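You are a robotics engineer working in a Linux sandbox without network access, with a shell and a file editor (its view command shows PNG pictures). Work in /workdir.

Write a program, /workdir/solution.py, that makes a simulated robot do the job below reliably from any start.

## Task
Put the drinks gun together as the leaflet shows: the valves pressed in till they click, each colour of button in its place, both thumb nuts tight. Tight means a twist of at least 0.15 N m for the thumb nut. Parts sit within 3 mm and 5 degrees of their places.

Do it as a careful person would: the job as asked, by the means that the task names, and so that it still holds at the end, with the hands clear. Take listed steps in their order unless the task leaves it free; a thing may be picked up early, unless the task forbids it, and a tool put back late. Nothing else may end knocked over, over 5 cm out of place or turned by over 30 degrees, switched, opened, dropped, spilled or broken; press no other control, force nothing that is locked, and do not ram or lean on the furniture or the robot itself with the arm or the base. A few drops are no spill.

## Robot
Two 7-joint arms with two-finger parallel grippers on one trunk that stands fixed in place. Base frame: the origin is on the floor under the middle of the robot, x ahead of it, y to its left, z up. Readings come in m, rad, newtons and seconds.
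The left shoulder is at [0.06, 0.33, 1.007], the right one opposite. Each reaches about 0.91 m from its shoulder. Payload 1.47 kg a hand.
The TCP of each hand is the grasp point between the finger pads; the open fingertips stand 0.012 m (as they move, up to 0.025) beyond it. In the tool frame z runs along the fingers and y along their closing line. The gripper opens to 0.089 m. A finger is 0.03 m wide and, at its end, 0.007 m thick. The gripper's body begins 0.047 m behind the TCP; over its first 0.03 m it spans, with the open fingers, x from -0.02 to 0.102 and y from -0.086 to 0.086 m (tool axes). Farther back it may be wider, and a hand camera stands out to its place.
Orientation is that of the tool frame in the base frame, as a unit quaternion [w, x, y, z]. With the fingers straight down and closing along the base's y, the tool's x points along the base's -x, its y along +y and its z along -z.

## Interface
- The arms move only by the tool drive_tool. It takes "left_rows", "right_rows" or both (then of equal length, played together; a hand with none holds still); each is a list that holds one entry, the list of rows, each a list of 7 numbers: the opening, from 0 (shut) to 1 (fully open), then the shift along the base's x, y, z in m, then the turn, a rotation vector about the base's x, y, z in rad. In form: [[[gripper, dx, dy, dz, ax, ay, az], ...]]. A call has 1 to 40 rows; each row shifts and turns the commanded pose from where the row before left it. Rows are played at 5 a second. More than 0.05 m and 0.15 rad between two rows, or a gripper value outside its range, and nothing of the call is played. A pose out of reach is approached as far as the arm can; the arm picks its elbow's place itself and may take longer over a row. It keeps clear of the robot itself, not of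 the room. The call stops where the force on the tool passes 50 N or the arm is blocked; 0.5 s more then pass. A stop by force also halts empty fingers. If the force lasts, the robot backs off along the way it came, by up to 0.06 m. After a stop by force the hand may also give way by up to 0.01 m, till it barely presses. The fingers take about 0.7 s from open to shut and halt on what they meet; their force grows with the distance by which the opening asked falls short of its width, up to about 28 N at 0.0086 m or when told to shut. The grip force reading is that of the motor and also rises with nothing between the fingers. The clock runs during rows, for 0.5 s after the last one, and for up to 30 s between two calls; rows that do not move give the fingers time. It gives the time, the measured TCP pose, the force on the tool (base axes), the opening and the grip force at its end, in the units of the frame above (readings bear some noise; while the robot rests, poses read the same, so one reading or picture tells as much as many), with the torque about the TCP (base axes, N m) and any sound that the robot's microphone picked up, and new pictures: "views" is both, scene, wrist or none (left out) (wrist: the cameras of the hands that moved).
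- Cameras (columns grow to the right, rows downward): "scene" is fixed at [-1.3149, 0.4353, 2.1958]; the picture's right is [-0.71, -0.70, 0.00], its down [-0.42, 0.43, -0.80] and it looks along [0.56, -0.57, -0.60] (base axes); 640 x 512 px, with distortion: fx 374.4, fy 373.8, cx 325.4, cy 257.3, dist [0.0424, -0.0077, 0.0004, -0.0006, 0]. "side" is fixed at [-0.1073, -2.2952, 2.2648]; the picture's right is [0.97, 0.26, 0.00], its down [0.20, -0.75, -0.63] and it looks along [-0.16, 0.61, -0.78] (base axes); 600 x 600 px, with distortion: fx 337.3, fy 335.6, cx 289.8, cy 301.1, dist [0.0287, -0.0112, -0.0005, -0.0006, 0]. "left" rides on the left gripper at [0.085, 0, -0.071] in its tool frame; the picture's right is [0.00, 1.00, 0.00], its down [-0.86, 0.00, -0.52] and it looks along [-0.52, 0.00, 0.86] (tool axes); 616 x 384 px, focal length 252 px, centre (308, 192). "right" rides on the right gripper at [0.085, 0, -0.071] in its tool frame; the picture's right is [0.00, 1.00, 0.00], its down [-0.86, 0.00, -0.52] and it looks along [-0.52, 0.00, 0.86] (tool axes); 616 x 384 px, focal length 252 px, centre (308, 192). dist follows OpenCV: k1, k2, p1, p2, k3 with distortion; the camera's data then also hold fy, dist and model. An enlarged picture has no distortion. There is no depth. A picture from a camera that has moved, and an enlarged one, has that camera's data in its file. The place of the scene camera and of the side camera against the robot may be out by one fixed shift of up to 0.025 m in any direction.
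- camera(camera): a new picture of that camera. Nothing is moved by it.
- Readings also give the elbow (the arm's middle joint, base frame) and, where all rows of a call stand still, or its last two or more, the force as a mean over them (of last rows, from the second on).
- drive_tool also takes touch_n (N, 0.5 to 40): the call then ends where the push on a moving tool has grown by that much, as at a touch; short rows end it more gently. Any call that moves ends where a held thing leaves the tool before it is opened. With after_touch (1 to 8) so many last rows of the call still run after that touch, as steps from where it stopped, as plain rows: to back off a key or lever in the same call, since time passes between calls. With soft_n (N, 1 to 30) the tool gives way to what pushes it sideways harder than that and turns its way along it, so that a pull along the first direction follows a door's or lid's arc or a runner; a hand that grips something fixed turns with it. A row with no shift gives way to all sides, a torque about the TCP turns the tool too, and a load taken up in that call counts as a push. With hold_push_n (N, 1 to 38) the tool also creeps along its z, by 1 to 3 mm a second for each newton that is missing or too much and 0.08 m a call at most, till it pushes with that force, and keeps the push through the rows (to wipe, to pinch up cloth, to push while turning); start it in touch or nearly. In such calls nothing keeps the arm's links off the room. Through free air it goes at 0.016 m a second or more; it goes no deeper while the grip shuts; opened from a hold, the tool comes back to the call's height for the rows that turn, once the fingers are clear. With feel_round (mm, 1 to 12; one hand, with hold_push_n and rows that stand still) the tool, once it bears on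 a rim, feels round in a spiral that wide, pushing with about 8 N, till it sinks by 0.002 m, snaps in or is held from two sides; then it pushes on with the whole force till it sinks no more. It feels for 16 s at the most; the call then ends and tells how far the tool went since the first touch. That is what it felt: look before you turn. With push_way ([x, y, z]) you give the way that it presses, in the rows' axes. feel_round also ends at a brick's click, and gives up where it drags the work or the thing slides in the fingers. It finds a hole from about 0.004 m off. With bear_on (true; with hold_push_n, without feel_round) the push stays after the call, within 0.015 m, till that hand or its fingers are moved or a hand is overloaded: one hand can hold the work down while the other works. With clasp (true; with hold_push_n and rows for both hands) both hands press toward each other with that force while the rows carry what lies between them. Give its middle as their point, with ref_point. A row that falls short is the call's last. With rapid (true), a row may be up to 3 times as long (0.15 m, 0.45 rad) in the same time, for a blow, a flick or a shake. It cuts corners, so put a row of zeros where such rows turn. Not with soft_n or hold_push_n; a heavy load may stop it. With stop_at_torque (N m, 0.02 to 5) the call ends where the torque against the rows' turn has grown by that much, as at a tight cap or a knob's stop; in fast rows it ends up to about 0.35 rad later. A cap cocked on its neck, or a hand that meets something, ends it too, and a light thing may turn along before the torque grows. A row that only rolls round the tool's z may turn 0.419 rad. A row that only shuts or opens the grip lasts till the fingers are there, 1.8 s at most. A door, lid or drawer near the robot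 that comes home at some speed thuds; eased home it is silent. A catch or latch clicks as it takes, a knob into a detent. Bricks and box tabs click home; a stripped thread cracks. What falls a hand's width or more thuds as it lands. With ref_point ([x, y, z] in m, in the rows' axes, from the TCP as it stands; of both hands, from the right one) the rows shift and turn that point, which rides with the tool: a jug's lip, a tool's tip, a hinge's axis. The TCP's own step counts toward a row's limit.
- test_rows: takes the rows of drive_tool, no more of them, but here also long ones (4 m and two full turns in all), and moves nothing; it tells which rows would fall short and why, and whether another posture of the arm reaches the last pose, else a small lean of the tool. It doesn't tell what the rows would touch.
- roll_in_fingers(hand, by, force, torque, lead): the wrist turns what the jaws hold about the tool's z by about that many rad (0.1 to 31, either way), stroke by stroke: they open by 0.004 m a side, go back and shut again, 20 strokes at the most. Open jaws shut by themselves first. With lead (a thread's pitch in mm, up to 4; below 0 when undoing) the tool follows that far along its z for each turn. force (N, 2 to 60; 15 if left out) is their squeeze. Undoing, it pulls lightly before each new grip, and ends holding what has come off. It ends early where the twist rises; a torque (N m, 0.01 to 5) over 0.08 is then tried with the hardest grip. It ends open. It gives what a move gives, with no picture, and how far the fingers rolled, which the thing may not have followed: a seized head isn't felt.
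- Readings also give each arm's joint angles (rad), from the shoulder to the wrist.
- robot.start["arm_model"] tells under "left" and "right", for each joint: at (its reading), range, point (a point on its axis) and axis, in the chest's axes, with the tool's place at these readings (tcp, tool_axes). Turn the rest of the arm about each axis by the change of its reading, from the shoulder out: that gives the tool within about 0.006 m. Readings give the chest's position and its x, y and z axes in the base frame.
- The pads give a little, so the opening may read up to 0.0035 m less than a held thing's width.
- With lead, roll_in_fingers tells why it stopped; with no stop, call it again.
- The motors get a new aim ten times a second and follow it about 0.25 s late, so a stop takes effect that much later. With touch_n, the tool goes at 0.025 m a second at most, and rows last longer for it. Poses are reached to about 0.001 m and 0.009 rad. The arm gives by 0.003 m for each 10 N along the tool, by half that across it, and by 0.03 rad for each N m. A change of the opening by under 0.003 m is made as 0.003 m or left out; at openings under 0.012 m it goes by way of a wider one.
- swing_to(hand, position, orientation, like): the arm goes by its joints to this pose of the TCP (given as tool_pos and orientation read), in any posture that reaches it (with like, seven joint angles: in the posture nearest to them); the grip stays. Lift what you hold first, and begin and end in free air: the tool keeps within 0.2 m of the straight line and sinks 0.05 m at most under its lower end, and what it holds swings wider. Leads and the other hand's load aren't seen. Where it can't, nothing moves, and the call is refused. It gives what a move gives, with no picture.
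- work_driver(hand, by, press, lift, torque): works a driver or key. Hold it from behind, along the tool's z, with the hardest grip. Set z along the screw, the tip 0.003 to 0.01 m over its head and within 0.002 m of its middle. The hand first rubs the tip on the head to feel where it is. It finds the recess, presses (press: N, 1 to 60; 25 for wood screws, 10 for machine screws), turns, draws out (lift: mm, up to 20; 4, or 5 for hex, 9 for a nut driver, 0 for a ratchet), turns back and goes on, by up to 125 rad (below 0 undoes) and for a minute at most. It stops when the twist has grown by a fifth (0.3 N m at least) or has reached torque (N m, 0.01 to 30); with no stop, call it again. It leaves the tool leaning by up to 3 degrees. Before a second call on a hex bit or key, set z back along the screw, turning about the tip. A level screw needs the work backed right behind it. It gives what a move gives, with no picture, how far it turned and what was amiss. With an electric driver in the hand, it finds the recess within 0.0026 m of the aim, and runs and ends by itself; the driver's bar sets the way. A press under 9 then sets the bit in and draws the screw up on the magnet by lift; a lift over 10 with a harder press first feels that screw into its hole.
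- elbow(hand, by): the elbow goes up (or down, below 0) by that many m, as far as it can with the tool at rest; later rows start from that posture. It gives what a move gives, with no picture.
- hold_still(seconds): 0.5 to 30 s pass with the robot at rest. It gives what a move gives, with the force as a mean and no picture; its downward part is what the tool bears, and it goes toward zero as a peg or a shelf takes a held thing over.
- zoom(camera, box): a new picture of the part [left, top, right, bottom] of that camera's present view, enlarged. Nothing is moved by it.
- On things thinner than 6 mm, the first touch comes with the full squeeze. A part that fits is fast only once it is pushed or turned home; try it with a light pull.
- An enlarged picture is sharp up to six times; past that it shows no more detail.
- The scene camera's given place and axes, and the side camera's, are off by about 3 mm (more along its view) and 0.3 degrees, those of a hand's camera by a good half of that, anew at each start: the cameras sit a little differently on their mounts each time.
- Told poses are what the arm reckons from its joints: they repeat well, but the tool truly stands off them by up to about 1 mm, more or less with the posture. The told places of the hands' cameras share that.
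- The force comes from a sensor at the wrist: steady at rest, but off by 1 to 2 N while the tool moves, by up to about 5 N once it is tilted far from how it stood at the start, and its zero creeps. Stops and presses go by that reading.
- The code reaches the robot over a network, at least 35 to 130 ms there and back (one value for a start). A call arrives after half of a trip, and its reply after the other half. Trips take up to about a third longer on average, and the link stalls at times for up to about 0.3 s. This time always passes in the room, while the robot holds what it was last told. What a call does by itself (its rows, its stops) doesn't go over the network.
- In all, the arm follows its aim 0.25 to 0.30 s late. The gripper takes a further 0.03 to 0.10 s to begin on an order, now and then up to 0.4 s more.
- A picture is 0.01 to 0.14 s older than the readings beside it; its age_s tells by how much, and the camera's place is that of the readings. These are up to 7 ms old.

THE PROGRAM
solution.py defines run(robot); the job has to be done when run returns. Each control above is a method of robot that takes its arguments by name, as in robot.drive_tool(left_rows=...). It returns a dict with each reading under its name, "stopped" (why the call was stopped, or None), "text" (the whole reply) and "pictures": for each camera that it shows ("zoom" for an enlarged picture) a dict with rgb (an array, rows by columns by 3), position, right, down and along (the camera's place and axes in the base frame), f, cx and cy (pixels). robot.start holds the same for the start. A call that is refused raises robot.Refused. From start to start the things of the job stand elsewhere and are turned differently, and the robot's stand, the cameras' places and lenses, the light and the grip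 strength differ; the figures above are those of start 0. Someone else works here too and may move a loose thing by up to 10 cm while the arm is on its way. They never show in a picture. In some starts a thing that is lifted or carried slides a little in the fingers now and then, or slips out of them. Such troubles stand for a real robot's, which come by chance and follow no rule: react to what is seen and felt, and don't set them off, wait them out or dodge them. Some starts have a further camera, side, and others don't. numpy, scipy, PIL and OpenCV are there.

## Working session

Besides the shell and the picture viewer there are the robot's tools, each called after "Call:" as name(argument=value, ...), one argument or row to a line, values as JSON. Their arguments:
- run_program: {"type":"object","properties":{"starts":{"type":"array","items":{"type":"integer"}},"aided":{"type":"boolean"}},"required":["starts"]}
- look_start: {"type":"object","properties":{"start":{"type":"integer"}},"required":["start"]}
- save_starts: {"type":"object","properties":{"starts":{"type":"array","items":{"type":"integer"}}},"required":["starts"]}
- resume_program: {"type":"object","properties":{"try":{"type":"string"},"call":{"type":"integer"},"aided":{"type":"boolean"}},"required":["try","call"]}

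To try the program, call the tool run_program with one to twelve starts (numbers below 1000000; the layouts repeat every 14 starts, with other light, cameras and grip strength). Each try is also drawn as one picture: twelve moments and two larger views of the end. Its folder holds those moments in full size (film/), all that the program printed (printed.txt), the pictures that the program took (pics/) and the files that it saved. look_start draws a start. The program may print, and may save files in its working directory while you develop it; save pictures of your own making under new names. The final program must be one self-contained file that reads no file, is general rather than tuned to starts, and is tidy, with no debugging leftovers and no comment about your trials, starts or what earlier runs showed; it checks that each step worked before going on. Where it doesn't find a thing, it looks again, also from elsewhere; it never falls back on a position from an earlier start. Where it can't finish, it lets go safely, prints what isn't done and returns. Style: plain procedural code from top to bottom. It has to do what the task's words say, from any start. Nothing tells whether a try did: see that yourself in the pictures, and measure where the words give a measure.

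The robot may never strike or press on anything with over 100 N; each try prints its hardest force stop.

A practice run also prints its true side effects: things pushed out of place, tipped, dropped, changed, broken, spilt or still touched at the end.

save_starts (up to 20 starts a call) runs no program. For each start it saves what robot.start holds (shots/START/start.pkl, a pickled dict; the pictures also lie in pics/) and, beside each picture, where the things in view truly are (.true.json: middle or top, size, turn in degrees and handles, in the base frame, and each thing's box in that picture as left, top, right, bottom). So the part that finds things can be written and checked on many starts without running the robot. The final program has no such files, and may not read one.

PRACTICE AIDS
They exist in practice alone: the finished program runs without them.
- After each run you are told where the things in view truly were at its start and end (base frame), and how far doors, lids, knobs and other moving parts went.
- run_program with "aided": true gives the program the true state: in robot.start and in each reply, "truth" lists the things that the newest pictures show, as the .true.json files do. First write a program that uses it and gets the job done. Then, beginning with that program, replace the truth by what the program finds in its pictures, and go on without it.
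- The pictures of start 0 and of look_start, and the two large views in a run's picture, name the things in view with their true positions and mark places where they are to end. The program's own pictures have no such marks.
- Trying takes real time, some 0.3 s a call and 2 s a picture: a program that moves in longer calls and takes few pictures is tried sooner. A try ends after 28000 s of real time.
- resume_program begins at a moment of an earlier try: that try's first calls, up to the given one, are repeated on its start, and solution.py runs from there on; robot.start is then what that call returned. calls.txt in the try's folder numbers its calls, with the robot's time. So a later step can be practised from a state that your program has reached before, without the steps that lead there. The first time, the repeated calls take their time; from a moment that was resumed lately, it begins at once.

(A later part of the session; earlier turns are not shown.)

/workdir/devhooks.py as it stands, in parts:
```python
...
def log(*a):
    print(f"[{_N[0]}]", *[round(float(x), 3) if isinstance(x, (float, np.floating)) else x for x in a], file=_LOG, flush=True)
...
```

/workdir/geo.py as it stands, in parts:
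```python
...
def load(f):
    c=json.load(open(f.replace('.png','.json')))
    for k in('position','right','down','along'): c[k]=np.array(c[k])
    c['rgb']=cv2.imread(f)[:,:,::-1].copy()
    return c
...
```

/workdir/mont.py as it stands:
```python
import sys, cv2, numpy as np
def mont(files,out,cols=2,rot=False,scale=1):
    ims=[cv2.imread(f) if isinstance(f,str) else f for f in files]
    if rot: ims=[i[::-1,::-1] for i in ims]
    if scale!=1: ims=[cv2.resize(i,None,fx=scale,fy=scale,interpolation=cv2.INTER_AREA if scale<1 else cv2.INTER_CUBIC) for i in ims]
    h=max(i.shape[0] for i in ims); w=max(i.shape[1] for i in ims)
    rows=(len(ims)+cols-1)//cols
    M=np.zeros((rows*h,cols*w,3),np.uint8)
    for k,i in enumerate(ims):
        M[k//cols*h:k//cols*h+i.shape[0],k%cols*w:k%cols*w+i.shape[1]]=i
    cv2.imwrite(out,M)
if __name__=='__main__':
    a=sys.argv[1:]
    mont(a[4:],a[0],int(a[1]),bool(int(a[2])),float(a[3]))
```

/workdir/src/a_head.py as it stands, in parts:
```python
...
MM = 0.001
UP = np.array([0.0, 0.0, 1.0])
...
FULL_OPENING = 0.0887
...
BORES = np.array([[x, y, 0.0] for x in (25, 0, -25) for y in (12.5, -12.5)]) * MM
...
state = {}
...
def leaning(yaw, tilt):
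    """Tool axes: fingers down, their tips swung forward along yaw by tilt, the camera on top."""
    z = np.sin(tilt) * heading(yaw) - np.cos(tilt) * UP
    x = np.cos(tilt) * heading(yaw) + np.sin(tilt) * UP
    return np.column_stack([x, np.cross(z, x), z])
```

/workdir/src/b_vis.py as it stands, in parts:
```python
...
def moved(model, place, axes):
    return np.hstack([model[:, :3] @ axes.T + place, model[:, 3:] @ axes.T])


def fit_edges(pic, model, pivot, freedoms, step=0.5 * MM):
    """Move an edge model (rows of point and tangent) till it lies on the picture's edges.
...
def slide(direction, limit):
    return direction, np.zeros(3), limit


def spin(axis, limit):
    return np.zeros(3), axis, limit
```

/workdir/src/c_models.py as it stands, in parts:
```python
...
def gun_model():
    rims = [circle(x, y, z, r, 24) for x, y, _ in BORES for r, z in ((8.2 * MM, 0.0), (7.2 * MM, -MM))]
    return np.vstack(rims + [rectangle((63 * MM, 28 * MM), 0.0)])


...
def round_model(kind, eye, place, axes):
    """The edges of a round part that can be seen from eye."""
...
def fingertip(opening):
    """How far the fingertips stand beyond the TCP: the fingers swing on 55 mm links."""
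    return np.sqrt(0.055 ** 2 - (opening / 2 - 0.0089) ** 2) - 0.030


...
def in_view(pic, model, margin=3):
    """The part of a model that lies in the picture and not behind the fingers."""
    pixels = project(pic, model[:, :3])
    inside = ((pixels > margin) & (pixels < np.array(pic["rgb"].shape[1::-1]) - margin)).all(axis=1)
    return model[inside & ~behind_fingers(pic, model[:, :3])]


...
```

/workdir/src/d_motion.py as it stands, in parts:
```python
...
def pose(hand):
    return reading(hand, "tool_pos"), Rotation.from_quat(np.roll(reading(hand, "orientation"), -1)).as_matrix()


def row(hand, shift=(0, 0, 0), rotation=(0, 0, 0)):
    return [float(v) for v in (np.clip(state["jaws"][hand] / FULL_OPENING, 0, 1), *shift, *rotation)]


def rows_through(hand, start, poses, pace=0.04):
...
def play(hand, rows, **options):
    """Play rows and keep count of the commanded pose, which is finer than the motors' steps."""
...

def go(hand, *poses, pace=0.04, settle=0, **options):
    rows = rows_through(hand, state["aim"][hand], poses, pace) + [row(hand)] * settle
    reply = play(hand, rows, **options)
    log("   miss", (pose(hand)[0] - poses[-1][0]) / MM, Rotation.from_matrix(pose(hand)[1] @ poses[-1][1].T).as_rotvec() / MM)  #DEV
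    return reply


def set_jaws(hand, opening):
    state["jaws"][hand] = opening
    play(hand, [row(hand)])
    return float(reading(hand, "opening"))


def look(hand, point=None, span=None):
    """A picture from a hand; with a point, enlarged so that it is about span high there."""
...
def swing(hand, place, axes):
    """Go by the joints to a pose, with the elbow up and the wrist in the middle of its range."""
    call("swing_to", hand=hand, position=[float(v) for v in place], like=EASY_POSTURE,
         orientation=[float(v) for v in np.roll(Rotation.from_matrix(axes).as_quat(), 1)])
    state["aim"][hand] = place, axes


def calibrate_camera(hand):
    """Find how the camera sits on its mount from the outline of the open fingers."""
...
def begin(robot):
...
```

```bash
cd /workdir; cat build.py devhooks.py L show.py dev.py x2.py; ./L | tail -12
```

```text
import sys, glob
src=''.join(open(f).read() for f in sorted(glob.glob('src/*.py')))
if sys.argv[1]=='final':
    src=''.join(l for l in src.splitlines(True) if '#DEV' not in l)
else:
    src+=open('devhooks.py').read()
    if sys.argv[1]!='dev': src+=open(sys.argv[1]).read()
open('solution.py','w').write(src)
compile(src,'solution.py','exec')

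# ---- dev hooks
import pickle as _pk, re as _re, time as _time
np.set_printoptions(precision=2, suppress=True, linewidth=200)
_N = [0]; _LOG = open('log.txt', 'w')
def log(*a):
    print(f"[{_N[0]}]", *[round(float(x), 3) if isinstance(x, (float, np.floating)) else x for x in a], file=_LOG, flush=True)
def trace(control, arguments, reply):
    _N[0] += 1
    if control in ('zoom', 'camera'): return
    hands = [h for h in HANDS if h + '_rows' in arguments or arguments.get('hand') == h] or (list(HANDS) if control == 'hold_still' else [])
    extra = [l for l in reply['text'].split('\n') if not _re.match(r'(clock|left_|right_|chest|(left|right) joints allow)', l)]
    opts = {k: v for k, v in arguments.items() if not k.endswith('_rows') and k not in ('hand','like','position','orientation')}
    if control == 'test_rows':
        log('  test', extra); return
    for h in hands:
        log(' ', control[:5], h[0], len(arguments.get(h + '_rows', [[]])[0]), opts or '', 't', reply['clock'], np.array(reply[h + '_tool_pos']) * 1000, 'F', reply.get(h + '_mean force', reply[h + '_contact_force']), 'M', reply[h + '_moment'], 'w', round(reply[h + '_opening'] * 1000, 1), reply[h + '_gripper_force'], 'j', np.array(reply[h + '_joint angles']), _re.sub(r'; the commanded pose now.*got','',' | '.join(extra)).replace('the force on the tool changed by as much as was asked','touch'))
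def keep(pic):
    d = {k: v for k, v in pic.items() if k != 'rgb'}
    d['png'] = cv2.imencode('.png', pic['rgb'].astype(np.uint8))[1]
    d['state'] = {k: v for k, v in state.items() if k not in ('robot', 'reading')}
    pic['n'] = d['n'] = _N[0]
    _pk.dump(d, open(f'p{_N[0]:04d}.pkl', 'wb'))
#!/bin/bash
# L [run dir] : compact log
R=${1:-$(ls -d /workdir/runs/* | tail -1)}
sed -E 's/ j \[[^]]*\]//; s/  +/ /g' $R/log.txt
from dev import *
import sys
run=sys.argv[1] if sys.argv[1].startswith('runs') else lastrun('' if sys.argv[1]=='-' else sys.argv[1])
ns=[int(a) for a in sys.argv[4:]] or allpics(run)
print(run,ns)
mont([bgr(getpic(run,n)) for n in ns],'pics/m.png',int(sys.argv[2]),False,float(sys.argv[3]))
import glob, pickle, numpy as np, cv2
from mont import mont
for f in sorted(glob.glob('/workdir/src/*.py')): exec(compile(open(f).read(),f,'exec'),globals())
def draw(pic,model,col=(0,255,0),im=None,s=1):
    if im is None:
        im=np.clip(pic['rgb']*(220/np.percentile(pic['rgb'],99.5)),0,255).astype(np.uint8)[:,:,::-1].copy()
        if s!=1: im=cv2.resize(im,None,fx=s,fy=s,interpolation=cv2.INTER_CUBIC)
    for u,v in project(pic,model[:,:3]):
        cv2.circle(im,(int(((u+.5)*s-.5)*16),int(((v+.5)*s-.5)*16)),10,col,-1,cv2.LINE_AA,4)
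    return im
state['told_mount']={'left':np.array([84.25,0.43,-70.88])*MM,'right':np.array([86.57,1.16,-70.34])*MM}
state['mount']=dict(state['told_mount'])
def prep(raw,h,opening=0.0887):
    p=prepared(raw,h); p['opening']=opening; return p
def calib(d,h):
    state['mount'][h]=state['told_mount'][h]
    p=prep(d[h+'_fingers'],h)
    sh,_,v=fit_edges(p,moved(finger_model(),p['tcp'],p['tool']),p['tcp'],[slide(a,0.006) for a in p['tool'].T],step=0.8*MM)
    state['mount'][h]=state['told_mount'][h]-p['tool'].T@sh
    return v
E3=np.eye(3)
def log(*a): print(*[round(float(x), 3) if isinstance(x, (float, np.floating)) else x for x in a])
np.set_printoptions(precision=2, suppress=True, linewidth=200)
def lastrun(s=''):
    return sorted(glob.glob(f'/workdir/runs/*start{s}' if s!='' else '/workdir/runs/*'))[-1]
def getpic(run,n,restore=False):
    d=pickle.load(open(f'{run}/p{n:04d}.pkl','rb')); d['rgb']=cv2.imdecode(d['png'],1).astype(np.float32)
    if restore: state.update(d['state'])
    return d
def allpics(run): return [int(f[-8:-4]) for f in sorted(glob.glob(run+'/p????.pkl'))]
def bgr(p,n=None):
    im=np.clip(p['rgb']*(230/np.percentile(p['rgb'],99.5)),0,255).astype(np.uint8)[:,:,::-1].copy()
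    cv2.putText(im,str(p.get('n','')),(5,22),0,0.8,(0,255,255),2); return im
E3=np.eye(3)
def corner(tilt,w):
    t=fingertip(w)
    return t*np.sin(tilt)-0.015*np.cos(tilt), -(t*np.cos(tilt)+0.015*np.sin(tilt))
def run(robot):
    begin(robot)
    swing('left',np.array([0.40,0.30,1.03]),leaning(0,0.5))
    h='left'; T=0.63; A=leaning(0,T)
    go(h,(np.array([0.60,0.17,0.95]),A),settle=2); calibrate_camera(h)
    for w,t in ((0.01,0.02),(0.01,0.3),(0.01,0.63),(0.01,0.9),(0.0,0.63),(0.054,0.63)):
        state['jaws'][h]=w; cx,cz=corner(t,w); P=np.array([0.60-cx,0.27,0.73-cz]); a=leaning(0,t)
        go(h,(P+0.04*UP,a),(P+0.006*UP,a),settle=1)
        go(h,(P-0.01*UP,a),pace=0.001,touch_n=3); log('TOUCH',w,t,(pose(h)[0]-P)*1000)
        go(h,(P+0.04*UP,a))
    G=np.array([0.755,0.015,0.801]); state['jaws'][h]=FULL_OPENING
    go(h,(np.array([0.60,0.17,0.9]),A),(G+[-0.035,0,0.075],A),settle=2)
    p=look(h,G,0.15)
    sh,R,sc=fit_edges(p,in_view(p,moved(gun_model(),G,E3)),G,[slide(E3[0],0.003),slide(E3[1],0.003),slide(E3[2],0.004),spin(UP,0.03)])
    G=G+sh; log('gun',G*1000,sc,R[1,0]*57.3)
    for V,B,ahead in (([0.597,0.138,0.734],0,0.005),([0.584,0.098,0.734],5,0.003)):
        V=np.array(V)
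        cx,cz=corner(T,0.010)
        state['jaws'][h]=0.026
        off=np.array([-(cx+ahead),0,0.021-cz])
        go(h,(pose(h)[0]*[1,1,0]+[0,0,0.9],A),(V+off+0.11*UP,A),(V+off+0.04*UP,A),settle=2)
        p=look(h,V+0.025*UP,0.04)
        sh,_,sc=fit_edges(p,in_view(p,round_model('valve',p['eye'],V,E3)),V,[slide(E3[0],0.004),slide(E3[1],0.004)]); V=V+sh; log('valve',V*1000,sc)
        go(h,(V+off+0.006*UP,A)); go(h,(V+off,A),pace=0.002,touch_n=5)
        set_jaws(h,0); off=pose(h)[0]-V
        go(h,(V+off+0.015*UP,A),pace=0.003)
        B=G+BORES[B]
        go(h,(V+off+0.11*UP,A),(B+off+[0,0,0.035],A),(B+off+0.004*UP,A),settle=2)
        look(h,B+0.02*UP,0.04)
        go(h,(B+off-0.017*UP,A),pace=0.001,touch_n=4); log('depth',(pose(h)[0]-B-off)*1000)
        for F in (10,16,22,28,34,38):
            r=play(h,[row(h)]*12,hold_push_n=F,push_way=[0,0,-1]); log('depth',(pose(h)[0]-B-off)*1000)
        look(h,B+0.02*UP,0.04)
        set_jaws(h,0.015)
        go(h,(pose(h)[0]+0.04*UP,A))
        look(h,B,0.04)
[24] drive l 10 t 42.6 [589.4 137.9 823.7] F [0.27, -0.39, -0.15] M [-0.01, -0.04, -0.03] w 26.0 0.0 
[24] miss [-0.07 -0.1 -0.23] [-3.76 -2.12 5.08]
[25] valve [596.8 138.72 734. ] 0.609
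[26] drive l 1 t 43.6 [589.7 138.5 790.2] F [0.1, -0.2, 0.0] M [0.01, -0.03, -0.02] w 26.0 0.1 
[26] miss [ 0.43 -0.22 0.27] [-3.76 -2.75 5.09]
[27] drive l 4 {'touch_n': 5} t 45.1 [589.2 138.8 784.4] F [0.0, 0.1, 0.2] M [-0.02, -0.02, -0.04] w 26.0 0.1 
[27] miss [-0.07 0.08 0.47] [-3.76 -2.12 5.08]
[28] drive l 1 t 46.1 [589.2 138.8 784.5] F [0.05, 0.12, 0.3] M [-0.02, -0.02, -0.04] w 9.5 27.9 
[29] drive l 6 t 48.0 [589.1 138.9 799.6] F [0.0, 0.0, -0.1] M [-0.01, -0.04, -0.03] w 9.5 27.9 
[29] miss [-0.1 0.1 0.1] [-3.76 -2.12 5.08]
[30] drive l 12 t 49.3 [606.8 129.5 894.8] F [0.4, 0.2, 0.3] M [-0.04, 0.02, -0.06] w 0.0 23.0 stopped in row 4 (left hand): the held thing left the tool; the commanded pose is now the measured one
[30] miss [-166.09 102.05 38.55] [-2.48 -2.12 7.6 ]
```

```bash
cd /workdir; ls runs/009_start0 runs/009_start0/film; cat runs/009_start0/printed.txt | tail -8; tail -5 runs/009_start0/calls.txt | cut -c1-400
```

```text
runs/009_start0:
calls.txt
film
film.png
log.txt
p0003.pkl
p0023.pkl
p0025.pkl
p0031.pkl
pics
printed.txt
solution.py

runs/009_start0/film:
00_0s.png
01_6s.png
02_6s.png
03_12s.png
04_18s.png
05_26s.png
06_26s.png
07_31s.png
08_39s.png
09_45s.png
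10_45s.png
11_50s.png
  File "solution.py", line 356, in call
    reply = getattr(state["robot"], control)(**arguments)
           ~~~~~~~~~~~~^^
Refused: the rows must be a list of 1 to 40 entries
27 45.1 s drive_tool
28 46.1 s drive_tool
29 48.0 s drive_tool
30 49.3 s drive_tool
31 49.4 s zoom
```

```bash
cd /workdir; ./L runs/008_start0 | tail -40
```

```text
[22] drive l 4 t 32.1 [790.6 34. 833. ] F [-0.25, 0.23, 1.74] M [-0.02, -0.02, -0.03] w 0.0 22.2 
[23] drive l 3 t 33.3 [790.6 34. 833. ] F [0.31, 0.05, 2.46] M [-0.04, -0.03, -0.05] w 0.0 21.8 
[24] drive l 4 t 34.8 [790.6 34. 833. ] F [-0.44, 0.49, 3.67] M [-0.02, -0.01, -0.03] w 0.0 21.8 
[25] drive l 4 t 36.2 [790.5 34. 833. ] F [-1.16, 0.87, 4.7] M [0.01, -0.01, -0.04] w 0.0 22.0 
[26] drive l 2 t 37.2 [791.3 34.6 872.8] F [0.0, 0.2, 0.3] M [-0.02, -0.02, -0.05] w 0.0 22.8 
[27] drive l 8 t 39.6 [591.7 138.1 823. ] F [0.0, 0.1, 0.1] M [-0.03, -0.03, -0.04] w 26.0 0.0 
[28] valve [596.7 138.4 734. ] 0.619
[29] drive l 1 t 40.9 [590.8 138.2 787.9] F [-0.1, -0.5, 0.0] M [0.03, -0.06, 0.0] w 26.0 0.0 
[30] drive l 3 {'touch_n': 5} t 42.1 [591.8 138.2 782.1] F [0.2, 0.0, 0.4] M [-0.01, 0.02, -0.03] w 26.0 0.0 
[30] err [ 0.63 -0.2 0.17]
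[32] drive l 1 t 43.5 [591.6 138.2 782. ] F [0.09, -0.03, 0.36] M [-0.01, 0.0, -0.03] w 9.5 28.2 
[34] drive l 6 t 45.4 [591.5 138.6 796.7] F [-0.2, 0.0, -0.1] M [-0.01, -0.07, -0.04] w 9.5 27.8 
[35] drive l 8 t 47.7 [754.8 27.4 885.5] F [0.2, 0.0, 0.1] M [-0.01, -0.02, -0.04] w 9.5 28.3 
[37] drive l 1 t 48.6 [775. 25.4 853.4] F [0.4, -0.3, 0.3] M [-0.03, 0.03, -0.06] w 9.5 27.8 
[38] drive l 1 t 49.5 [775.3 28.8 853.1] F [0.0, -0.2, 0.1] M [0.01, -0.02, -0.01] w 9.5 28.2 
[38] err [0.17 1.4 2.94]
[40] drive l 20 {'touch_n': 6} t 52.7 [775.8 28. 846. ] F [0.7, 0.0, 1.0] M [-0.05, -0.04, -0.06] w 9.5 27.9 stopped in row 13 (left hand): the force on the tool changed by as much as was asked; the commanded pose now lies on the row's line, as far along as the tool got ["stopped in row 13 (left hand): the force on the tool changed by as much as was asked; the commanded pose now lies on the row's line, as far along as the tool got"]
[40] depth [ 0.67 0.6 -4.16]
[41] drive l 3 t 54.0 [775.7 28. 846. ] F [-0.02, 0.43, 2.18] M [-0.02, -0.05, -0.03] w 9.5 27.9 
[41] depth [ 0.57 0.6 -4.16]
[42] drive l 3 t 55.2 [775.7 28. 846. ] F [-0.37, 0.71, 3.63] M [0.0, -0.02, -0.04] w 9.5 28.5 
[42] depth [ 0.57 0.6 -4.16]
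[43] drive l 3 t 56.5 [775.7 28. 846. ] F [-0.98, 0.97, 4.68] M [0.0, 0.01, -0.05] w 9.5 28.2 
[43] depth [ 0.57 0.6 -4.16]
[44] drive l 3 t 57.7 [775.7 28. 845.9] F [-1.53, 1.24, 5.72] M [0.01, 0.0, -0.04] w 9.5 28.1 
[44] depth [ 0.57 0.6 -4.26]
[45] drive l 3 t 58.9 [775.8 27.9 845.7] F [-2.07, 1.46, 6.63] M [0.02, 0.04, -0.04] w 9.5 27.6 
[45] depth [ 0.67 0.5 -4.46]
[46] drive l 3 t 60.2 [775.6 28. 845.6] F [-0.88, 0.48, 7.34] M [-0.02, -0.03, -0.03] w 9.5 27.9 
[46] depth [ 0.47 0.6 -4.56]
[47] drive l 3 t 61.4 [775.7 27.9 845.3] F [-2.54, 1.45, 8.3] M [0.05, 0.04, -0.03] w 9.5 27.9 
[47] depth [ 0.57 0.5 -4.86]
[48] drive l 3 t 62.6 [775.6 28. 845.3] F [-1.53, 0.75, 8.49] M [-0.02, 0.01, -0.05] w 9.5 27.9 
[48] depth [ 0.47 0.6 -4.86]
[49] drive l 3 t 63.9 [775.9 27.8 844.9] F [-2.18, 1.08, 9.21] M [-0.01, 0.04, -0.04] w 9.5 28.3 
[49] depth [ 0.77 0.4 -5.26]
[50] drive l 3 t 65.1 [775.9 27.8 844.9] F [-2.5, 1.1, 10.3] M [-0.02, 0.04, -0.06] w 9.5 28.4 
[50] depth [ 0.77 0.4 -5.26]
[52] drive l 1 t 67.1 [775.6 28. 844.8] F [0.1, 0.07, 0.22] M [-0.04, -0.01, -0.05] w 19.5 0.0 
[53] drive l 2 t 68.2 [775.1 28.3 875.9] F [0.3, -0.3, -0.1] M [0.02, 0.02, -0.01] w 19.5 0.1 
```

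View /workdir/runs/009_start0/film.png

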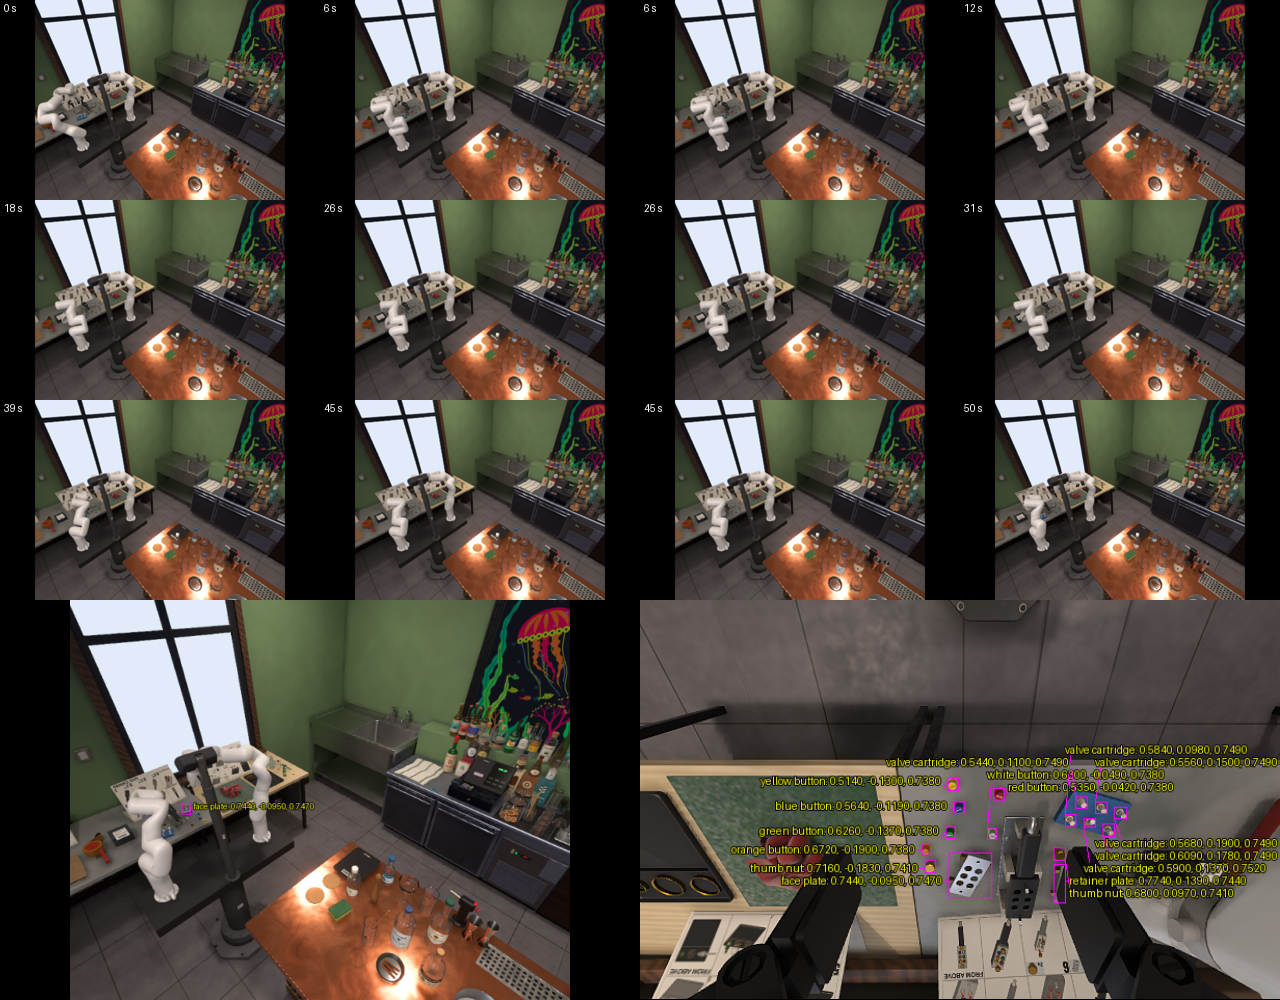

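```bash
cd /workdir; python3 - <<'E'
s=open('src/d_motion.py').read()
old=s[s.index('def go('):s.index('def set_jaws')]
new='''def go(hand, *poses, pace=0.04, settle=0, **options):
    """Move through poses. Gives why the move was stopped, or None."""
    rows = rows_through(hand, state["aim"][hand], poses, pace) + [row(hand)] * settle
    for first in range(0, len(rows), 40):
        reply = play(hand, rows[first:first + 40], **options)
        if reply["stopped"]:
            break
    log("   miss", (pose(hand)[0] - poses[-1][0]) / MM, Rotation.from_matrix(pose(hand)[1] @ poses[-1][1].T).as_rotvec() / MM)  #DEV
    return reply["stopped"]


'''
open('src/d_motion.py','w').write(s.replace(old,new))
E
cat > x3.py <<'E'
def corner(tilt,w):
    t=fingertip(w)
    return t*np.sin(tilt)-0.015*np.cos(tilt), -(t*np.cos(tilt)+0.015*np.sin(tilt))
def run(robot):
    begin(robot)
    swing('left',np.array([0.40,0.30,1.03]),leaning(0,0.5))
    h='left'; T=0.63; A=leaning(0,T)
    go(h,(np.array([0.60,0.17,0.95]),A),settle=2); calibrate_camera(h)
    G=np.array([0.755,0.015,0.801]); state['jaws'][h]=FULL_OPENING
    go(h,(np.array([0.60,0.17,0.9]),A),(G+[-0.035,0,0.075],A),settle=2)
    p=look(h,G,0.15)
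    sh,R,sc=fit_edges(p,in_view(p,moved(gun_model(),G,E3)),G,[slide(E3[0],0.003),slide(E3[1],0.003),slide(E3[2],0.004),spin(UP,0.03)])
    G=G+sh; log('gun',G*1000,sc,R[1,0]*57.3)
    for V,B,ahead in (([0.597,0.138,0.734],0,0.005),([0.584,0.098,0.734],5,0.003),([0.609,0.178,0.734],2,0.003)):
        V=np.array(V)
        cx,cz=corner(T,0.010)
        state['jaws'][h]=0.026
        off=np.array([-(cx+ahead),0,0.020-cz])
        go(h,(pose(h)[0]*[1,1,0]+[0,0,0.9],A),(V+off+0.11*UP,A),(V+off+0.04*UP,A),settle=2)
        p=look(h,V+0.025*UP,0.04)
        sh,_,sc=fit_edges(p,in_view(p,round_model('valve',p['eye'],V,E3)),V,[slide(E3[0],0.004),slide(E3[1],0.004)]); V=V+sh; log('valve',V*1000,sc)
        go(h,(V+off+0.006*UP,A)); go(h,(V+off,A),pace=0.002,touch_n=5)
        set_jaws(h,0); off=pose(h)[0]-V
        go(h,(V+off+0.015*UP,A),pace=0.003)
        B=G+BORES[B]
        if go(h,(V+off+0.10*UP,A),(B+off+[0,0,0.035],A),(B+off+0.004*UP,A),settle=2):
            look(h); continue
        look(h,B+0.02*UP,0.04)
        go(h,(B+off-0.017*UP,A),pace=0.001,touch_n=4); log('depth',(pose(h)[0]-B-off)*1000)
        for F in (10,16,22,28,34,38):
            r=play(h,[row(h)]*12,hold_push_n=F,push_way=[0,0,-1]); log('depth',(pose(h)[0]-B-off)*1000)
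            if 'click' in r['text']: break
        look(h,B+0.02*UP,0.04)
        set_jaws(h,0.015)
        go(h,(pose(h)[0]+0.04*UP,A))
        look(h,B,0.04)
E3=np.eye(3)
E
python3 build.py x3.py
```

```text
(no output)
```

Call:
run_program(
  starts=[0],
)

```text
start 0: the program ran to its end; ended at 115 s after 62 calls; force stops 1, the hardest at 56 N; side effects: gun cartridge is still touched; picture: runs/010_start0/film.png
truly, at the start (base frame, m): red button middle [0.535, -0.042, 0.738], turned -108.0 degrees; yellow button middle [0.514, -0.13, 0.738], turned -64.0 degrees; green button middle [0.626, -0.137, 0.738], turned -82.0 degrees; orange button middle [0.672, -0.19, 0.738], turned -81.0 degrees; white button middle [0.63, -0.049, 0.738], turned -108.0 degrees; blue button middle [0.564, -0.119, 0.738], turned -62.0 degrees; retainer plate middle [0.774, 0.139, 0.744], turned -87.0 degrees; face plate middle [0.744, -0.095, 0.747], turned -112.0 degrees; valve cartridge middle [0.568, 0.19, 0.749], turned -107.0 degrees; valve cartridge middle [0.556, 0.15, 0.749], turned -107.0 degrees; valve cartridge middle [0.544, 0.11, 0.749], turned -107.0 degrees; valve cartridge middle [0.609, 0.178, 0.749], turned -107.0 degrees; valve cartridge middle [0.597, 0.138, 0.749], turned -107.0 degrees; valve cartridge middle [0.584, 0.098, 0.749], turned -107.0 degrees; thumb nut middle [0.68, 0.097, 0.741], turned -66.0 degrees; thumb nut middle [0.716, -0.183, 0.741], turned -116.0 degrees
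truly, at the end (base frame, m): red button middle [0.535, -0.042, 0.738], turned -108.0 degrees; yellow button middle [0.514, -0.13, 0.738], turned -64.0 degrees; green button middle [0.626, -0.137, 0.738], turned -82.0 degrees; orange button middle [0.672, -0.19, 0.738], turned -81.0 degrees; white button middle [0.63, -0.049, 0.738], turned -108.0 degrees; blue button middle [0.564, -0.119, 0.738], turned -62.0 degrees; retainer plate middle [0.774, 0.139, 0.744], turned -87.0 degrees; face plate middle [0.744, -0.095, 0.747], turned -112.0 degrees; valve cartridge middle [0.58, 0.187, 0.749], turned -106.0 degrees; valve cartridge middle [0.567, 0.146, 0.749], turned -106.0 degrees; valve cartridge middle [0.555, 0.106, 0.749], turned -108.0 degrees; valve cartridge middle [0.768, 0.023, 0.82], turned -96.0 degrees; valve cartridge middle [0.781, 0.027, 0.81], turned -105.0 degrees; valve cartridge middle [0.731, 0.002, 0.809], turned -106.0 degrees; thumb nut middle [0.68, 0.097, 0.741], turned -66.0 degrees; thumb nut middle [0.716, -0.183, 0.741], turned -116.0 degrees
```

```bash
cd /workdir; ./L | grep -v miss | cut -c1-330; python3 show.py - 4 0.6
```

```text
[1] swing l 0 t 3.9 [ 400. 300.1 1030.4] F [0.3, -0.3, 0.5] M [0.02, 0.04, -0.01] w 88.7 0.0 
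[2] drive l 9 t 6.4 [600.3 169.7 949.8] F [0.31, -0.24, 0.12] M [-0.02, -0.01, -0.03] w 88.7 0.0 
[3] mount left [ 84.94 0.37 -68.47] 0.763
[4] drive l 9 t 9.2 [720.2 14.2 876.3] F [0.79, -0.38, -0.03] M [0.0, -0.05, -0.02] w 88.7 0.0 
[5] gun [755.43 15.04 802.03] 0.762 0.025
[6] drive l 10 t 13.1 [590.3 138.3 823.3] F [0.17, 0.04, -0.29] M [-0.02, -0.01, -0.04] w 26.0 0.1 
[7] valve [596.79 138.58 734. ] 0.624
[8] drive l 1 t 14.1 [589.8 138.6 789.4] F [0.1, 0.1, 0.5] M [-0.04, 0.01, -0.05] w 26.0 0.1 
[9] drive l 4 {'touch_n': 5} t 15.6 [590.2 138.9 782.8] F [0.0, -0.1, 0.3] M [0.0, -0.02, -0.03] w 26.0 0.0 
[10] drive l 1 t 16.6 [590.1 138.7 782.9] F [0.15, -0.1, 0.33] M [-0.02, 0.01, -0.04] w 9.5 27.6 
[11] drive l 5 t 18.2 [590.3 138.7 798.6] F [0.4, -0.1, -0.2] M [0.0, -0.01, -0.03] w 9.5 27.9 
[12] drive l 12 t 21.3 [773.9 28. 854.8] F [0.25, -0.29, -0.3] M [-0.01, 0.0, -0.04] w 9.5 27.8 
[14] drive l 22 {'touch_n': 4} t 24.2 [773.9 27.9 848.1] F [0.5, 0.0, 0.7] M [-0.02, -0.04, -0.04] w 9.5 27.7 stopped in row 11 (left hand): touch
[14] depth [ 0.15 0.24 -2.83]
[15] drive l 12 {'hold_push_n': 10, 'push_way': [0, 0, -1]} t 27.3 [775.3 27.4 846.4] F [-2.92, 1.74, 8.34] M [0.04, 0.03, -0.03] w 9.5 27.6 
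[15] depth [ 1.55 -0.26 -4.53]
[16] drive l 12 {'hold_push_n': 16, 'push_way': [0, 0, -1]} t 30.3 [775.6 27.1 842.8] F [-5.25, 3.82, 14.2] M [0.1, 0.06, 0.0] w 9.5 27.9 
[16] depth [ 1.85 -0.56 -8.13]
[17] drive l 12 {'hold_push_n': 22, 'push_way': [0, 0, -1]} t 33.4 [775.6 27. 842.6] F [-9.94, 6.1, 20.98] M [0.18, 0.13, 0.02] w 9.5 27.6 
[17] depth [ 1.85 -0.66 -8.33]
[18] drive l 12 {'hold_push_n': 28, 'push_way': [0, 0, -1]} t 36.4 [776.8 27.5 839.8] F [-11.33, 6.59, 26.26] M [0.21, 0.11, 0.02] w 9.5 27.6 
[18] depth [ 3.05 -0.16 -11.13]
[19] drive l 12 {'hold_push_n': 34, 'push_way': [0, 0, -1]} t 39.4 [776.8 27.5 839.5] F [-15.37, 8.56, 32.98] M [0.29, 0.23, 0.05] w 9.5 28.1 
[19] depth [ 3.05 -0.16 -11.43]
[20] drive l 12 {'hold_push_n': 38, 'push_way': [0, 0, -1]} t 42.5 [776.7 27.6 839.1] F [-18.3, 10.02, 37.4] M [0.31, 0.21, 0.05] w 9.5 27.9 
[20] depth [ 2.95 -0.06 -11.83]
[22] drive l 1 t 44.5 [776.6 27.7 838.9] F [-0.13, 0.24, 0.47] M [-0.01, -0.01, -0.03] w 14.7 0.1 
[23] drive l 1 t 45.3 [773.6 27.4 842.2] F [-0.3, -0.3, -0.4] M [0.01, -0.07, -0.01] w 14.7 0.0 
[25] drive l 11 t 48.3 [576.2 98.2 786.4] F [0.2, 0.02, -0.2] M [-0.01, 0.02, -0.03] w 25.5 0.1 
[26] valve [584.68 98.42 734. ] 0.644
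[27] drive l 1 t 49.5 [576.8 97.9 773.6] F [0.7, 0.3, 1.8] M [-0.04, -0.01, -0.03] w 25.5 0.0 stops so far: 1, the hardest at 56 N | stopped in row 1 (left hand): the force on the tool passed its limit at 56 N (the readings are from after the stop); the commanded pose is now the measured one
[28] drive l 5 {'touch_n': 5} t 51.1 [580. 98.2 782.5] F [0.4, -0.1, 0.0] M [0.0, 0.01, -0.02] w 25.5 0.1 stops so far: 1, the hardest at 56 N
[29] drive l 1 t 52.4 [579.2 98.1 782.5] F [0.09, -0.07, -0.01] M [0.0, -0.01, -0.02] w 9.5 28.0 stops so far: 1, the hardest at 56 N
[30] drive l 5 t 54.0 [578.9 98.1 797. ] F [0.1, 0.1, -0.2] M [-0.02, -0.03, -0.04] w 9.5 28.1 stops so far: 1, the hardest at 56 N
[31] drive l 11 t 56.9 [725.3 1.5 853.7] F [0.26, -0.05, -0.29] M [-0.01, -0.04, -0.02] w 9.5 27.9 stops so far: 1, the hardest at 56 N
[33] drive l 22 {'touch_n': 4} t 59.1 [725.2 2.5 850.3] F [0.4, 0.9, 0.2] M [-0.01, -0.02, -0.04] w 9.5 27.7 stops so far: 1, the hardest at 56 N | stopped in row 8 (left hand): touch
[33] depth [ 0.24 0.29 -0.23]
[34] drive l 12 {'hold_push_n': 10, 'push_way': [0, 0, -1]} t 62.1 [725.6 2.4 850.3] F [-3.71, 3.8, 8.93] M [0.13, 0.06, -0.01] w 9.5 28.0 stops so far: 1, the hardest at 56 N
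[34] depth [ 0.64 0.19 -0.23]
[35] drive l 12 {'hold_push_n': 16, 'push_way': [0, 0, -1]} t 65.2 [726.6 2.3 841.8] F [-5.82, 4.67, 13.18] M [0.17, 0.11, 0.01] w 9.5 27.3 stops so far: 1, the hardest at 56 N
[35] depth [ 1.64 0.09 -8.73]
[36] drive l 12 {'hold_push_n': 22, 'push_way': [0, 0, -1]} t 68.2 [726.8 2.2 841.4] F [-9.99, 6.9, 20.87] M [0.2, 0.1, 0.0] w 10.0 27.8 stops so far: 1, the hardest at 56 N
[36] depth [ 1.84 -0.01 -9.13]
[37] drive l 12 {'hold_push_n': 28, 'push_way': [0, 0, -1]} t 71.2 [727.4 2.1 839.4] F [-11.29, 8.64, 26.67] M [0.3, 0.15, 0.01] w 10.0 27.7 stops so far: 1, the hardest at 56 N
[37] depth [ 2.44 -0.11 -11.13]
[38] drive l 12 {'hold_push_n': 34, 'push_way': [0, 0, -1]} t 74.3 [727.6 2.4 838.7] F [-15.19, 10.97, 33.1] M [0.36, 0.24, 0.04] w 9.5 27.7 stops so far: 1, the hardest at 56 N
[38] depth [ 2.64 0.19 -11.83]
[39] drive l 12 {'hold_push_n': 38, 'push_way': [0, 0, -1]} t 77.3 [727.7 2.4 838.3] F [-17.67, 12.25, 37.24] M [0.37, 0.31, 0.03] w 9.5 27.8 stops so far: 1, the hardest at 56 N
[39] depth [ 2.74 0.19 -12.23]
[41] drive l 1 t 79.4 [727.5 2.5 838.1] F [0.06, 0.2, 0.5] M [-0.02, 0.01, -0.03] w 14.7 0.1 stops so far: 1, the hardest at 56 N
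[42] drive l 1 t 80.2 [724.9 1.8 845.3] F [-0.5, 0.1, 0.1] M [-0.02, -0.09, -0.03] w 14.7 0.1 stops so far: 1, the hardest at 56 N
[44] drive l 11 t 83.2 [601.1 177.6 789.2] F [0.39, 0.17, -0.15] M [-0.05, -0.01, -0.05] w 25.5 0.0 stops so far: 1, the hardest at 56 N
[45] valve [609.08 177.8 734. ] 0.629
[46] drive l 1 t 84.3 [607.9 176.2 773.4] F [0.8, 0.7, 28.0] M [-0.01, -0.14, -0.15] w 26.5 1.9 stops so far: 1, the hardest at 56 N
[47] drive l 4 {'touch_n': 5} t 85.7 [608.2 175.9 773.7] F [-1.2, 0.1, 3.0] M [0.0, 0.0, -0.04] w 25.5 0.0 stops so far: 1, the hardest at 56 N | stopped in row 4 (left hand): touch
[48] drive l 1 t 86.7 [608.6 175.7 775.5] F [-1.23, 0.18, 5.11] M [0.01, -0.09, -0.02] w 10.0 28.0 stops so far: 1, the hardest at 56 N
[49] drive l 6 t 88.5 [608.4 176.4 789.5] F [-0.1, 0.0, 0.1] M [0.0, -0.03, -0.03] w 10.0 28.1 stops so far: 1, the hardest at 56 N
[50] drive l 12 t 91.6 [755.4 26.5 846.6] F [-0.03, 0.26, 0.23] M [-0.02, -0.04, -0.04] w 10.0 27.6 stops so far: 1, the hardest at 56 N
[52] drive l 22 {'touch_n': 4} t 93.5 [755.5 26.3 845.6] F [-0.1, 0.1, 0.6] M [-0.02, -0.05, -0.04] w 10.0 28.1 stops so far: 1, the hardest at 56 N | stopped in row 6 (left hand): touch
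[52] depth [0.54 0.86 2.07]
[53] drive l 12 {'hold_push_n': 10, 'push_way': [0, 0, -1]} t 96.5 [755.8 25.8 845.4] F [-4.95, 2.87, 8.91] M [0.07, -0.02, 0.0] w 10.0 27.5 stops so far: 1, the hardest at 56 N
[53] depth [0.84 0.36 1.87]
[54] drive l 12 {'hold_push_n': 16, 'push_way': [0, 0, -1]} t 99.6 [757.1 24.7 845.4] F [-5.51, 2.87, 14.73] M [0.08, -0.09, -0.01] w 10.0 28.3 stops so far: 1, the hardest at 56 N
[54] depth [ 2.14 -0.74 1.87]
[55] drive l 12 {'hold_push_n': 22, 'push_way': [0, 0, -1]} t 102.6 [757. 24.7 845.3] F [-9.48, 4.55, 21.06] M [0.13, -0.05, 0.01] w 10.0 28.0 stops so far: 1, the hardest at 56 N
[55] depth [ 2.04 -0.74 1.77]
[56] drive l 12 {'hold_push_n': 28, 'push_way': [0, 0, -1]} t 105.7 [757.1 24.4 845.3] F [-13.63, 6.43, 27.31] M [0.15, 0.02, 0.02] w 10.0 28.0 stops so far: 1, the hardest at 56 N
[56] depth [ 2.14 -1.04 1.77]
[57] drive l 12 {'hold_push_n': 34, 'push_way': [0, 0, -1]} t 108.7 [757. 24.3 845.2] F [-16.39, 7.77, 33.01] M [0.2, 0.07, 0.05] w 10.0 27.8 stops so far: 1, the hardest at 56 N
[57] depth [ 2.04 -1.14 1.67]
[58] drive l 12 {'hold_push_n': 38, 'push_way': [0, 0, -1]} t 111.7 [757.3 24. 845. ] F [-19.14, 9.13, 37.51] M [0.24, 0.1, 0.08] w 10.0 28.1 stops so far: 1, the hardest at 56 N
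[58] depth [ 2.34 -1.44 1.47]
[60] drive l 1 t 113.7 [757.1 23.7 844.9] F [-0.07, 0.15, 0.41] M [-0.01, -0.01, -0.03] w 14.7 0.0 stops so far: 1, the hardest at 56 N
[61] drive l 1 t 114.6 [754.9 25.3 849.2] F [0.0, -0.3, 0.1] M [0.02, -0.02, -0.02] w 14.7 0.1 stops so far: 1, the hardest at 56 N
/workdir/runs/010_start0 [3, 5, 7, 13, 21, 24, 26, 32, 40, 43, 45, 51, 59, 62]
```

View /workdir/pics/m.png

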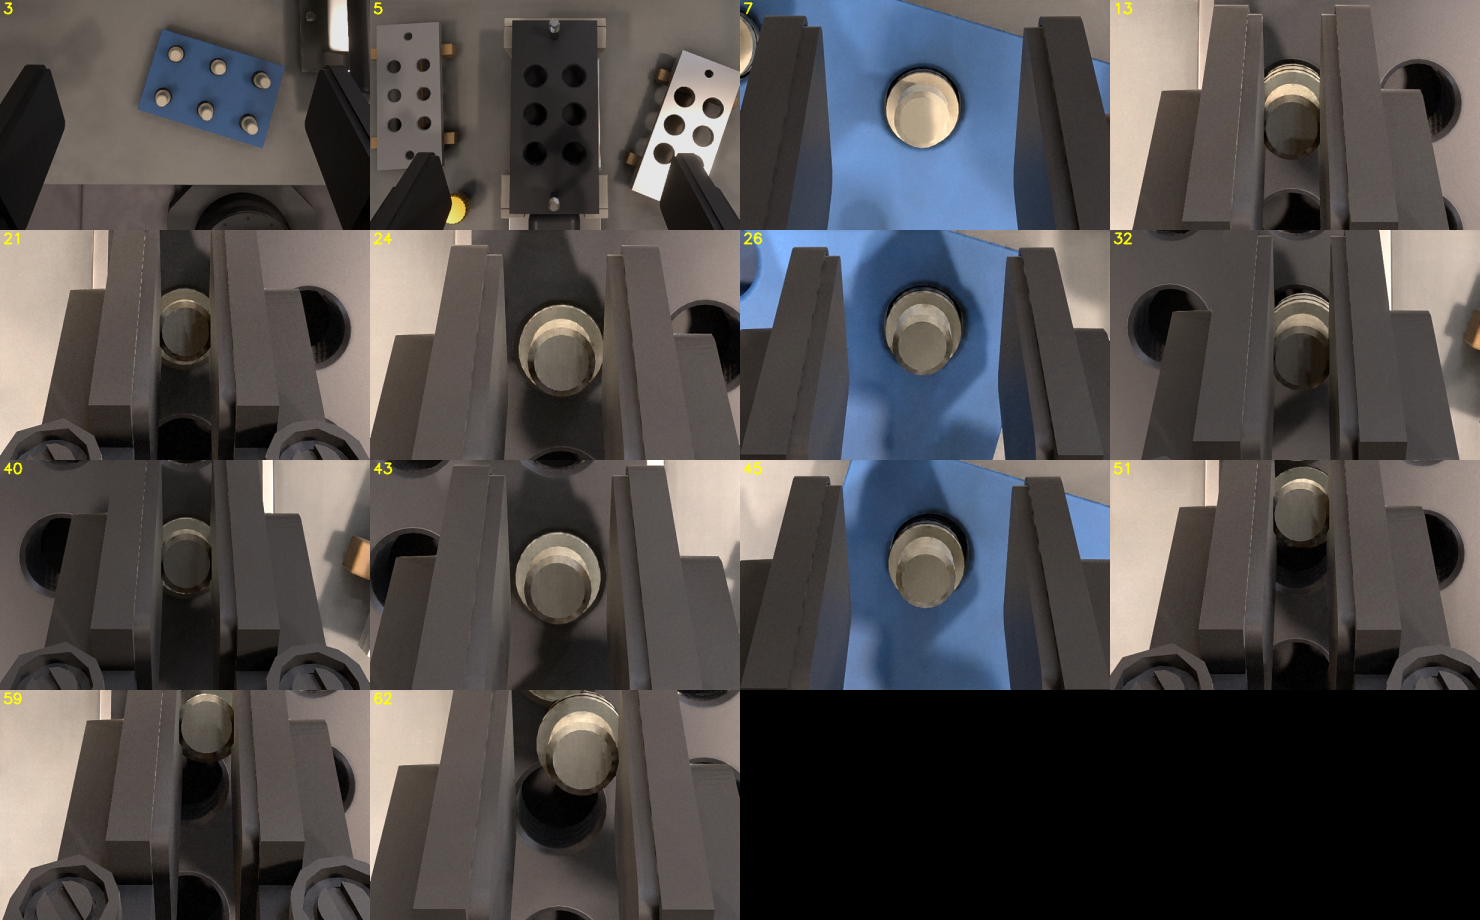

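```bash
cd /workdir; ls shots/0 shots/0/pics; python3 -c "
import json
d=json.load(open('shots/0/pics/000_right.true.json'))
print(json.dumps(d)[:2500])"; python3 -c "
import pickle
d=pickle.load(open('shots/0/start.pkl','rb'))
print(d.keys()); print(d['arm_model']['left'])"
```

```text
shots/0:
pics
start.pkl

shots/0/pics:
000_left.json
000_left.png
000_left.true.json
000_right.json
000_right.png
000_right.true.json
000_scene.json
000_scene.png
000_scene.true.json
000_side.json
000_side.png
000_side.true.json
{"time_s": 0.0, "things": [{"name": "red button", "centre": [0.535, -0.042, 0.738], "size": [0.019, 0.018, 0.017], "yaw": -108.0, "tilt": 0, "foot_top_z": [0.73, 0.747], "box": [340, 181, 350, 193]}, {"name": "yellow button", "centre": [0.514, -0.13, 0.738], "size": [0.019, 0.018, 0.017], "yaw": -64.0, "tilt": 0, "foot_top_z": [0.73, 0.747], "box": [296, 171, 306, 183]}, {"name": "green button", "centre": [0.626, -0.137, 0.738], "size": [0.019, 0.018, 0.017], "yaw": -82.0, "tilt": 0, "foot_top_z": [0.73, 0.747], "box": [294, 218, 303, 229]}, {"name": "orange button", "centre": [0.672, -0.19, 0.738], "size": [0.019, 0.018, 0.017], "yaw": -81.0, "tilt": 0, "foot_top_z": [0.73, 0.747], "box": [271, 234, 280, 245]}, {"name": "white button", "centre": [0.63, -0.049, 0.738], "size": [0.019, 0.018, 0.017], "yaw": -108.0, "tilt": 0, "foot_top_z": [0.73, 0.747], "box": [334, 219, 343, 230]}, {"name": "blue button", "centre": [0.564, -0.119, 0.738], "size": [0.019, 0.018, 0.017], "yaw": -62.0, "tilt": 0, "foot_top_z": [0.73, 0.747], "box": [302, 194, 312, 205]}, {"name": "retainer plate", "centre": [0.774, 0.139, 0.744], "size": [0.054, 0.124, 0.005], "yaw": -87.0, "tilt": 0, "foot_top_z": [0.742, 0.747], "box": [398, 254, 409, 291]}, {"name": "face plate", "centre": [0.744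, -0.095, 0.747], "size": [0.054, 0.124, 0.01], "yaw": -112.0, "tilt": 0, "foot_top_z": [0.742, 0.752], "box": [297, 242, 338, 286]}, {"name": "valve cartridge", "centre": [0.568, 0.19, 0.749], "size": [0.014, 0.014, 0.031], "yaw": -107.0, "tilt": 0, "foot_top_z": [0.734, 0.765], "box": [456, 199, 468, 210]}, {"name": "valve cartridge", "centre": [0.556, 0.15, 0.749], "size": [0.014, 0.014, 0.031], "yaw": -107.0, "tilt": 0, "foot_top_z": [0.734, 0.765], "box": [438, 194, 449, 205]}, {"name": "valve cartridge", "centre": [0.544, 0.11, 0.749], "size": [0.014, 0.014, 0.031], "yaw": -107.0, "tilt": 0, "foot_top_z": [0.734, 0.765], "box": [419, 189, 430, 200]}, {"name": "valve cartridge", "centre": [0.609, 0.178, 0.749], "size": [0.014, 0.014, 0.031], "yaw": -107.0, "tilt": 0, "foot_top_z": [0.734, 0.765], "box": [445, 215, 456, 227]}, {"name": "valve cartridge", "centre": [0.597, 0.138, 0.749], "size": [0.014, 0.014, 0.031], "yaw": -107.0, "tilt": 0, "foot_top_z": [0.734, 0.765], "box": [427, 211, 438, 222]}, {"name": "valve cartridge", "centre": [0.584, 0.098, 0.749], "size": [0.014, 0.014, 0.031], "yaw": -107.0, "tilt": 0, "foot_top_z": [0.734, 0.765], "box": [409, 206, 419, 217]}, {"name": "thumb n
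dict_keys(['stopped', 'text', 'clock', 'left_tool_pos', 'left_orientation', 'left_contact_force', 'left_moment', 'left_opening', 'left_gripper_force', 'left_joint angles', 'left_elbow', 'right_tool_pos', 'right_orientation', 'right_contact_force', 'right_moment', 'right_opening', 'right_gripper_force', 'right_joint angles', 'right_elbow', 'chest position', 'chest axes', 'pictures', 'arm_model'])
{'at': [1.20934, -0.54873, -0.50056, 2.0848, -0.25203, 1.54881, -2.36265], 'range': [[-3.05433, 3.05433], [-2.02458, 2.05949], [-3.05433, 3.05433], [-0.05236, 3.15905], [-3.05433, 3.05433], [-1.65806, 3.10669], [-3.05433, 3.05433]], 'point': [[0.06, 0.33, 0.0], [0.06, 0.33, 0.0], [0.0059, 0.473, 0.25], [0.0434, 0.4451, 0.274], [0.302, 0.2175, 0.3419], [0.302, 0.2175, 0.3419], [0.3562, 0.164, 0.2449]], 'axis': [[0.0, 0.0, -1.0], [0.9354, 0.3536, 0.0], [0.1845, -0.4879, -0.8532], [0.6758, 0.6932, -0.2503], [-0.7121, 0.7018, 0.0209], [0.7019, 0.7123, -0.0011], [0.0, 0.0015, 1.0]], 'slides': [False, False, False, False, False, False, False], 'tcp': [0.3562, 0.1638, 0.0951], 'tool_axes': [[-1.0, -0.0009, 0.0], [-0.0009, 1.0, -0.0015], [0.0, -0.0015, -1.0]]}
```

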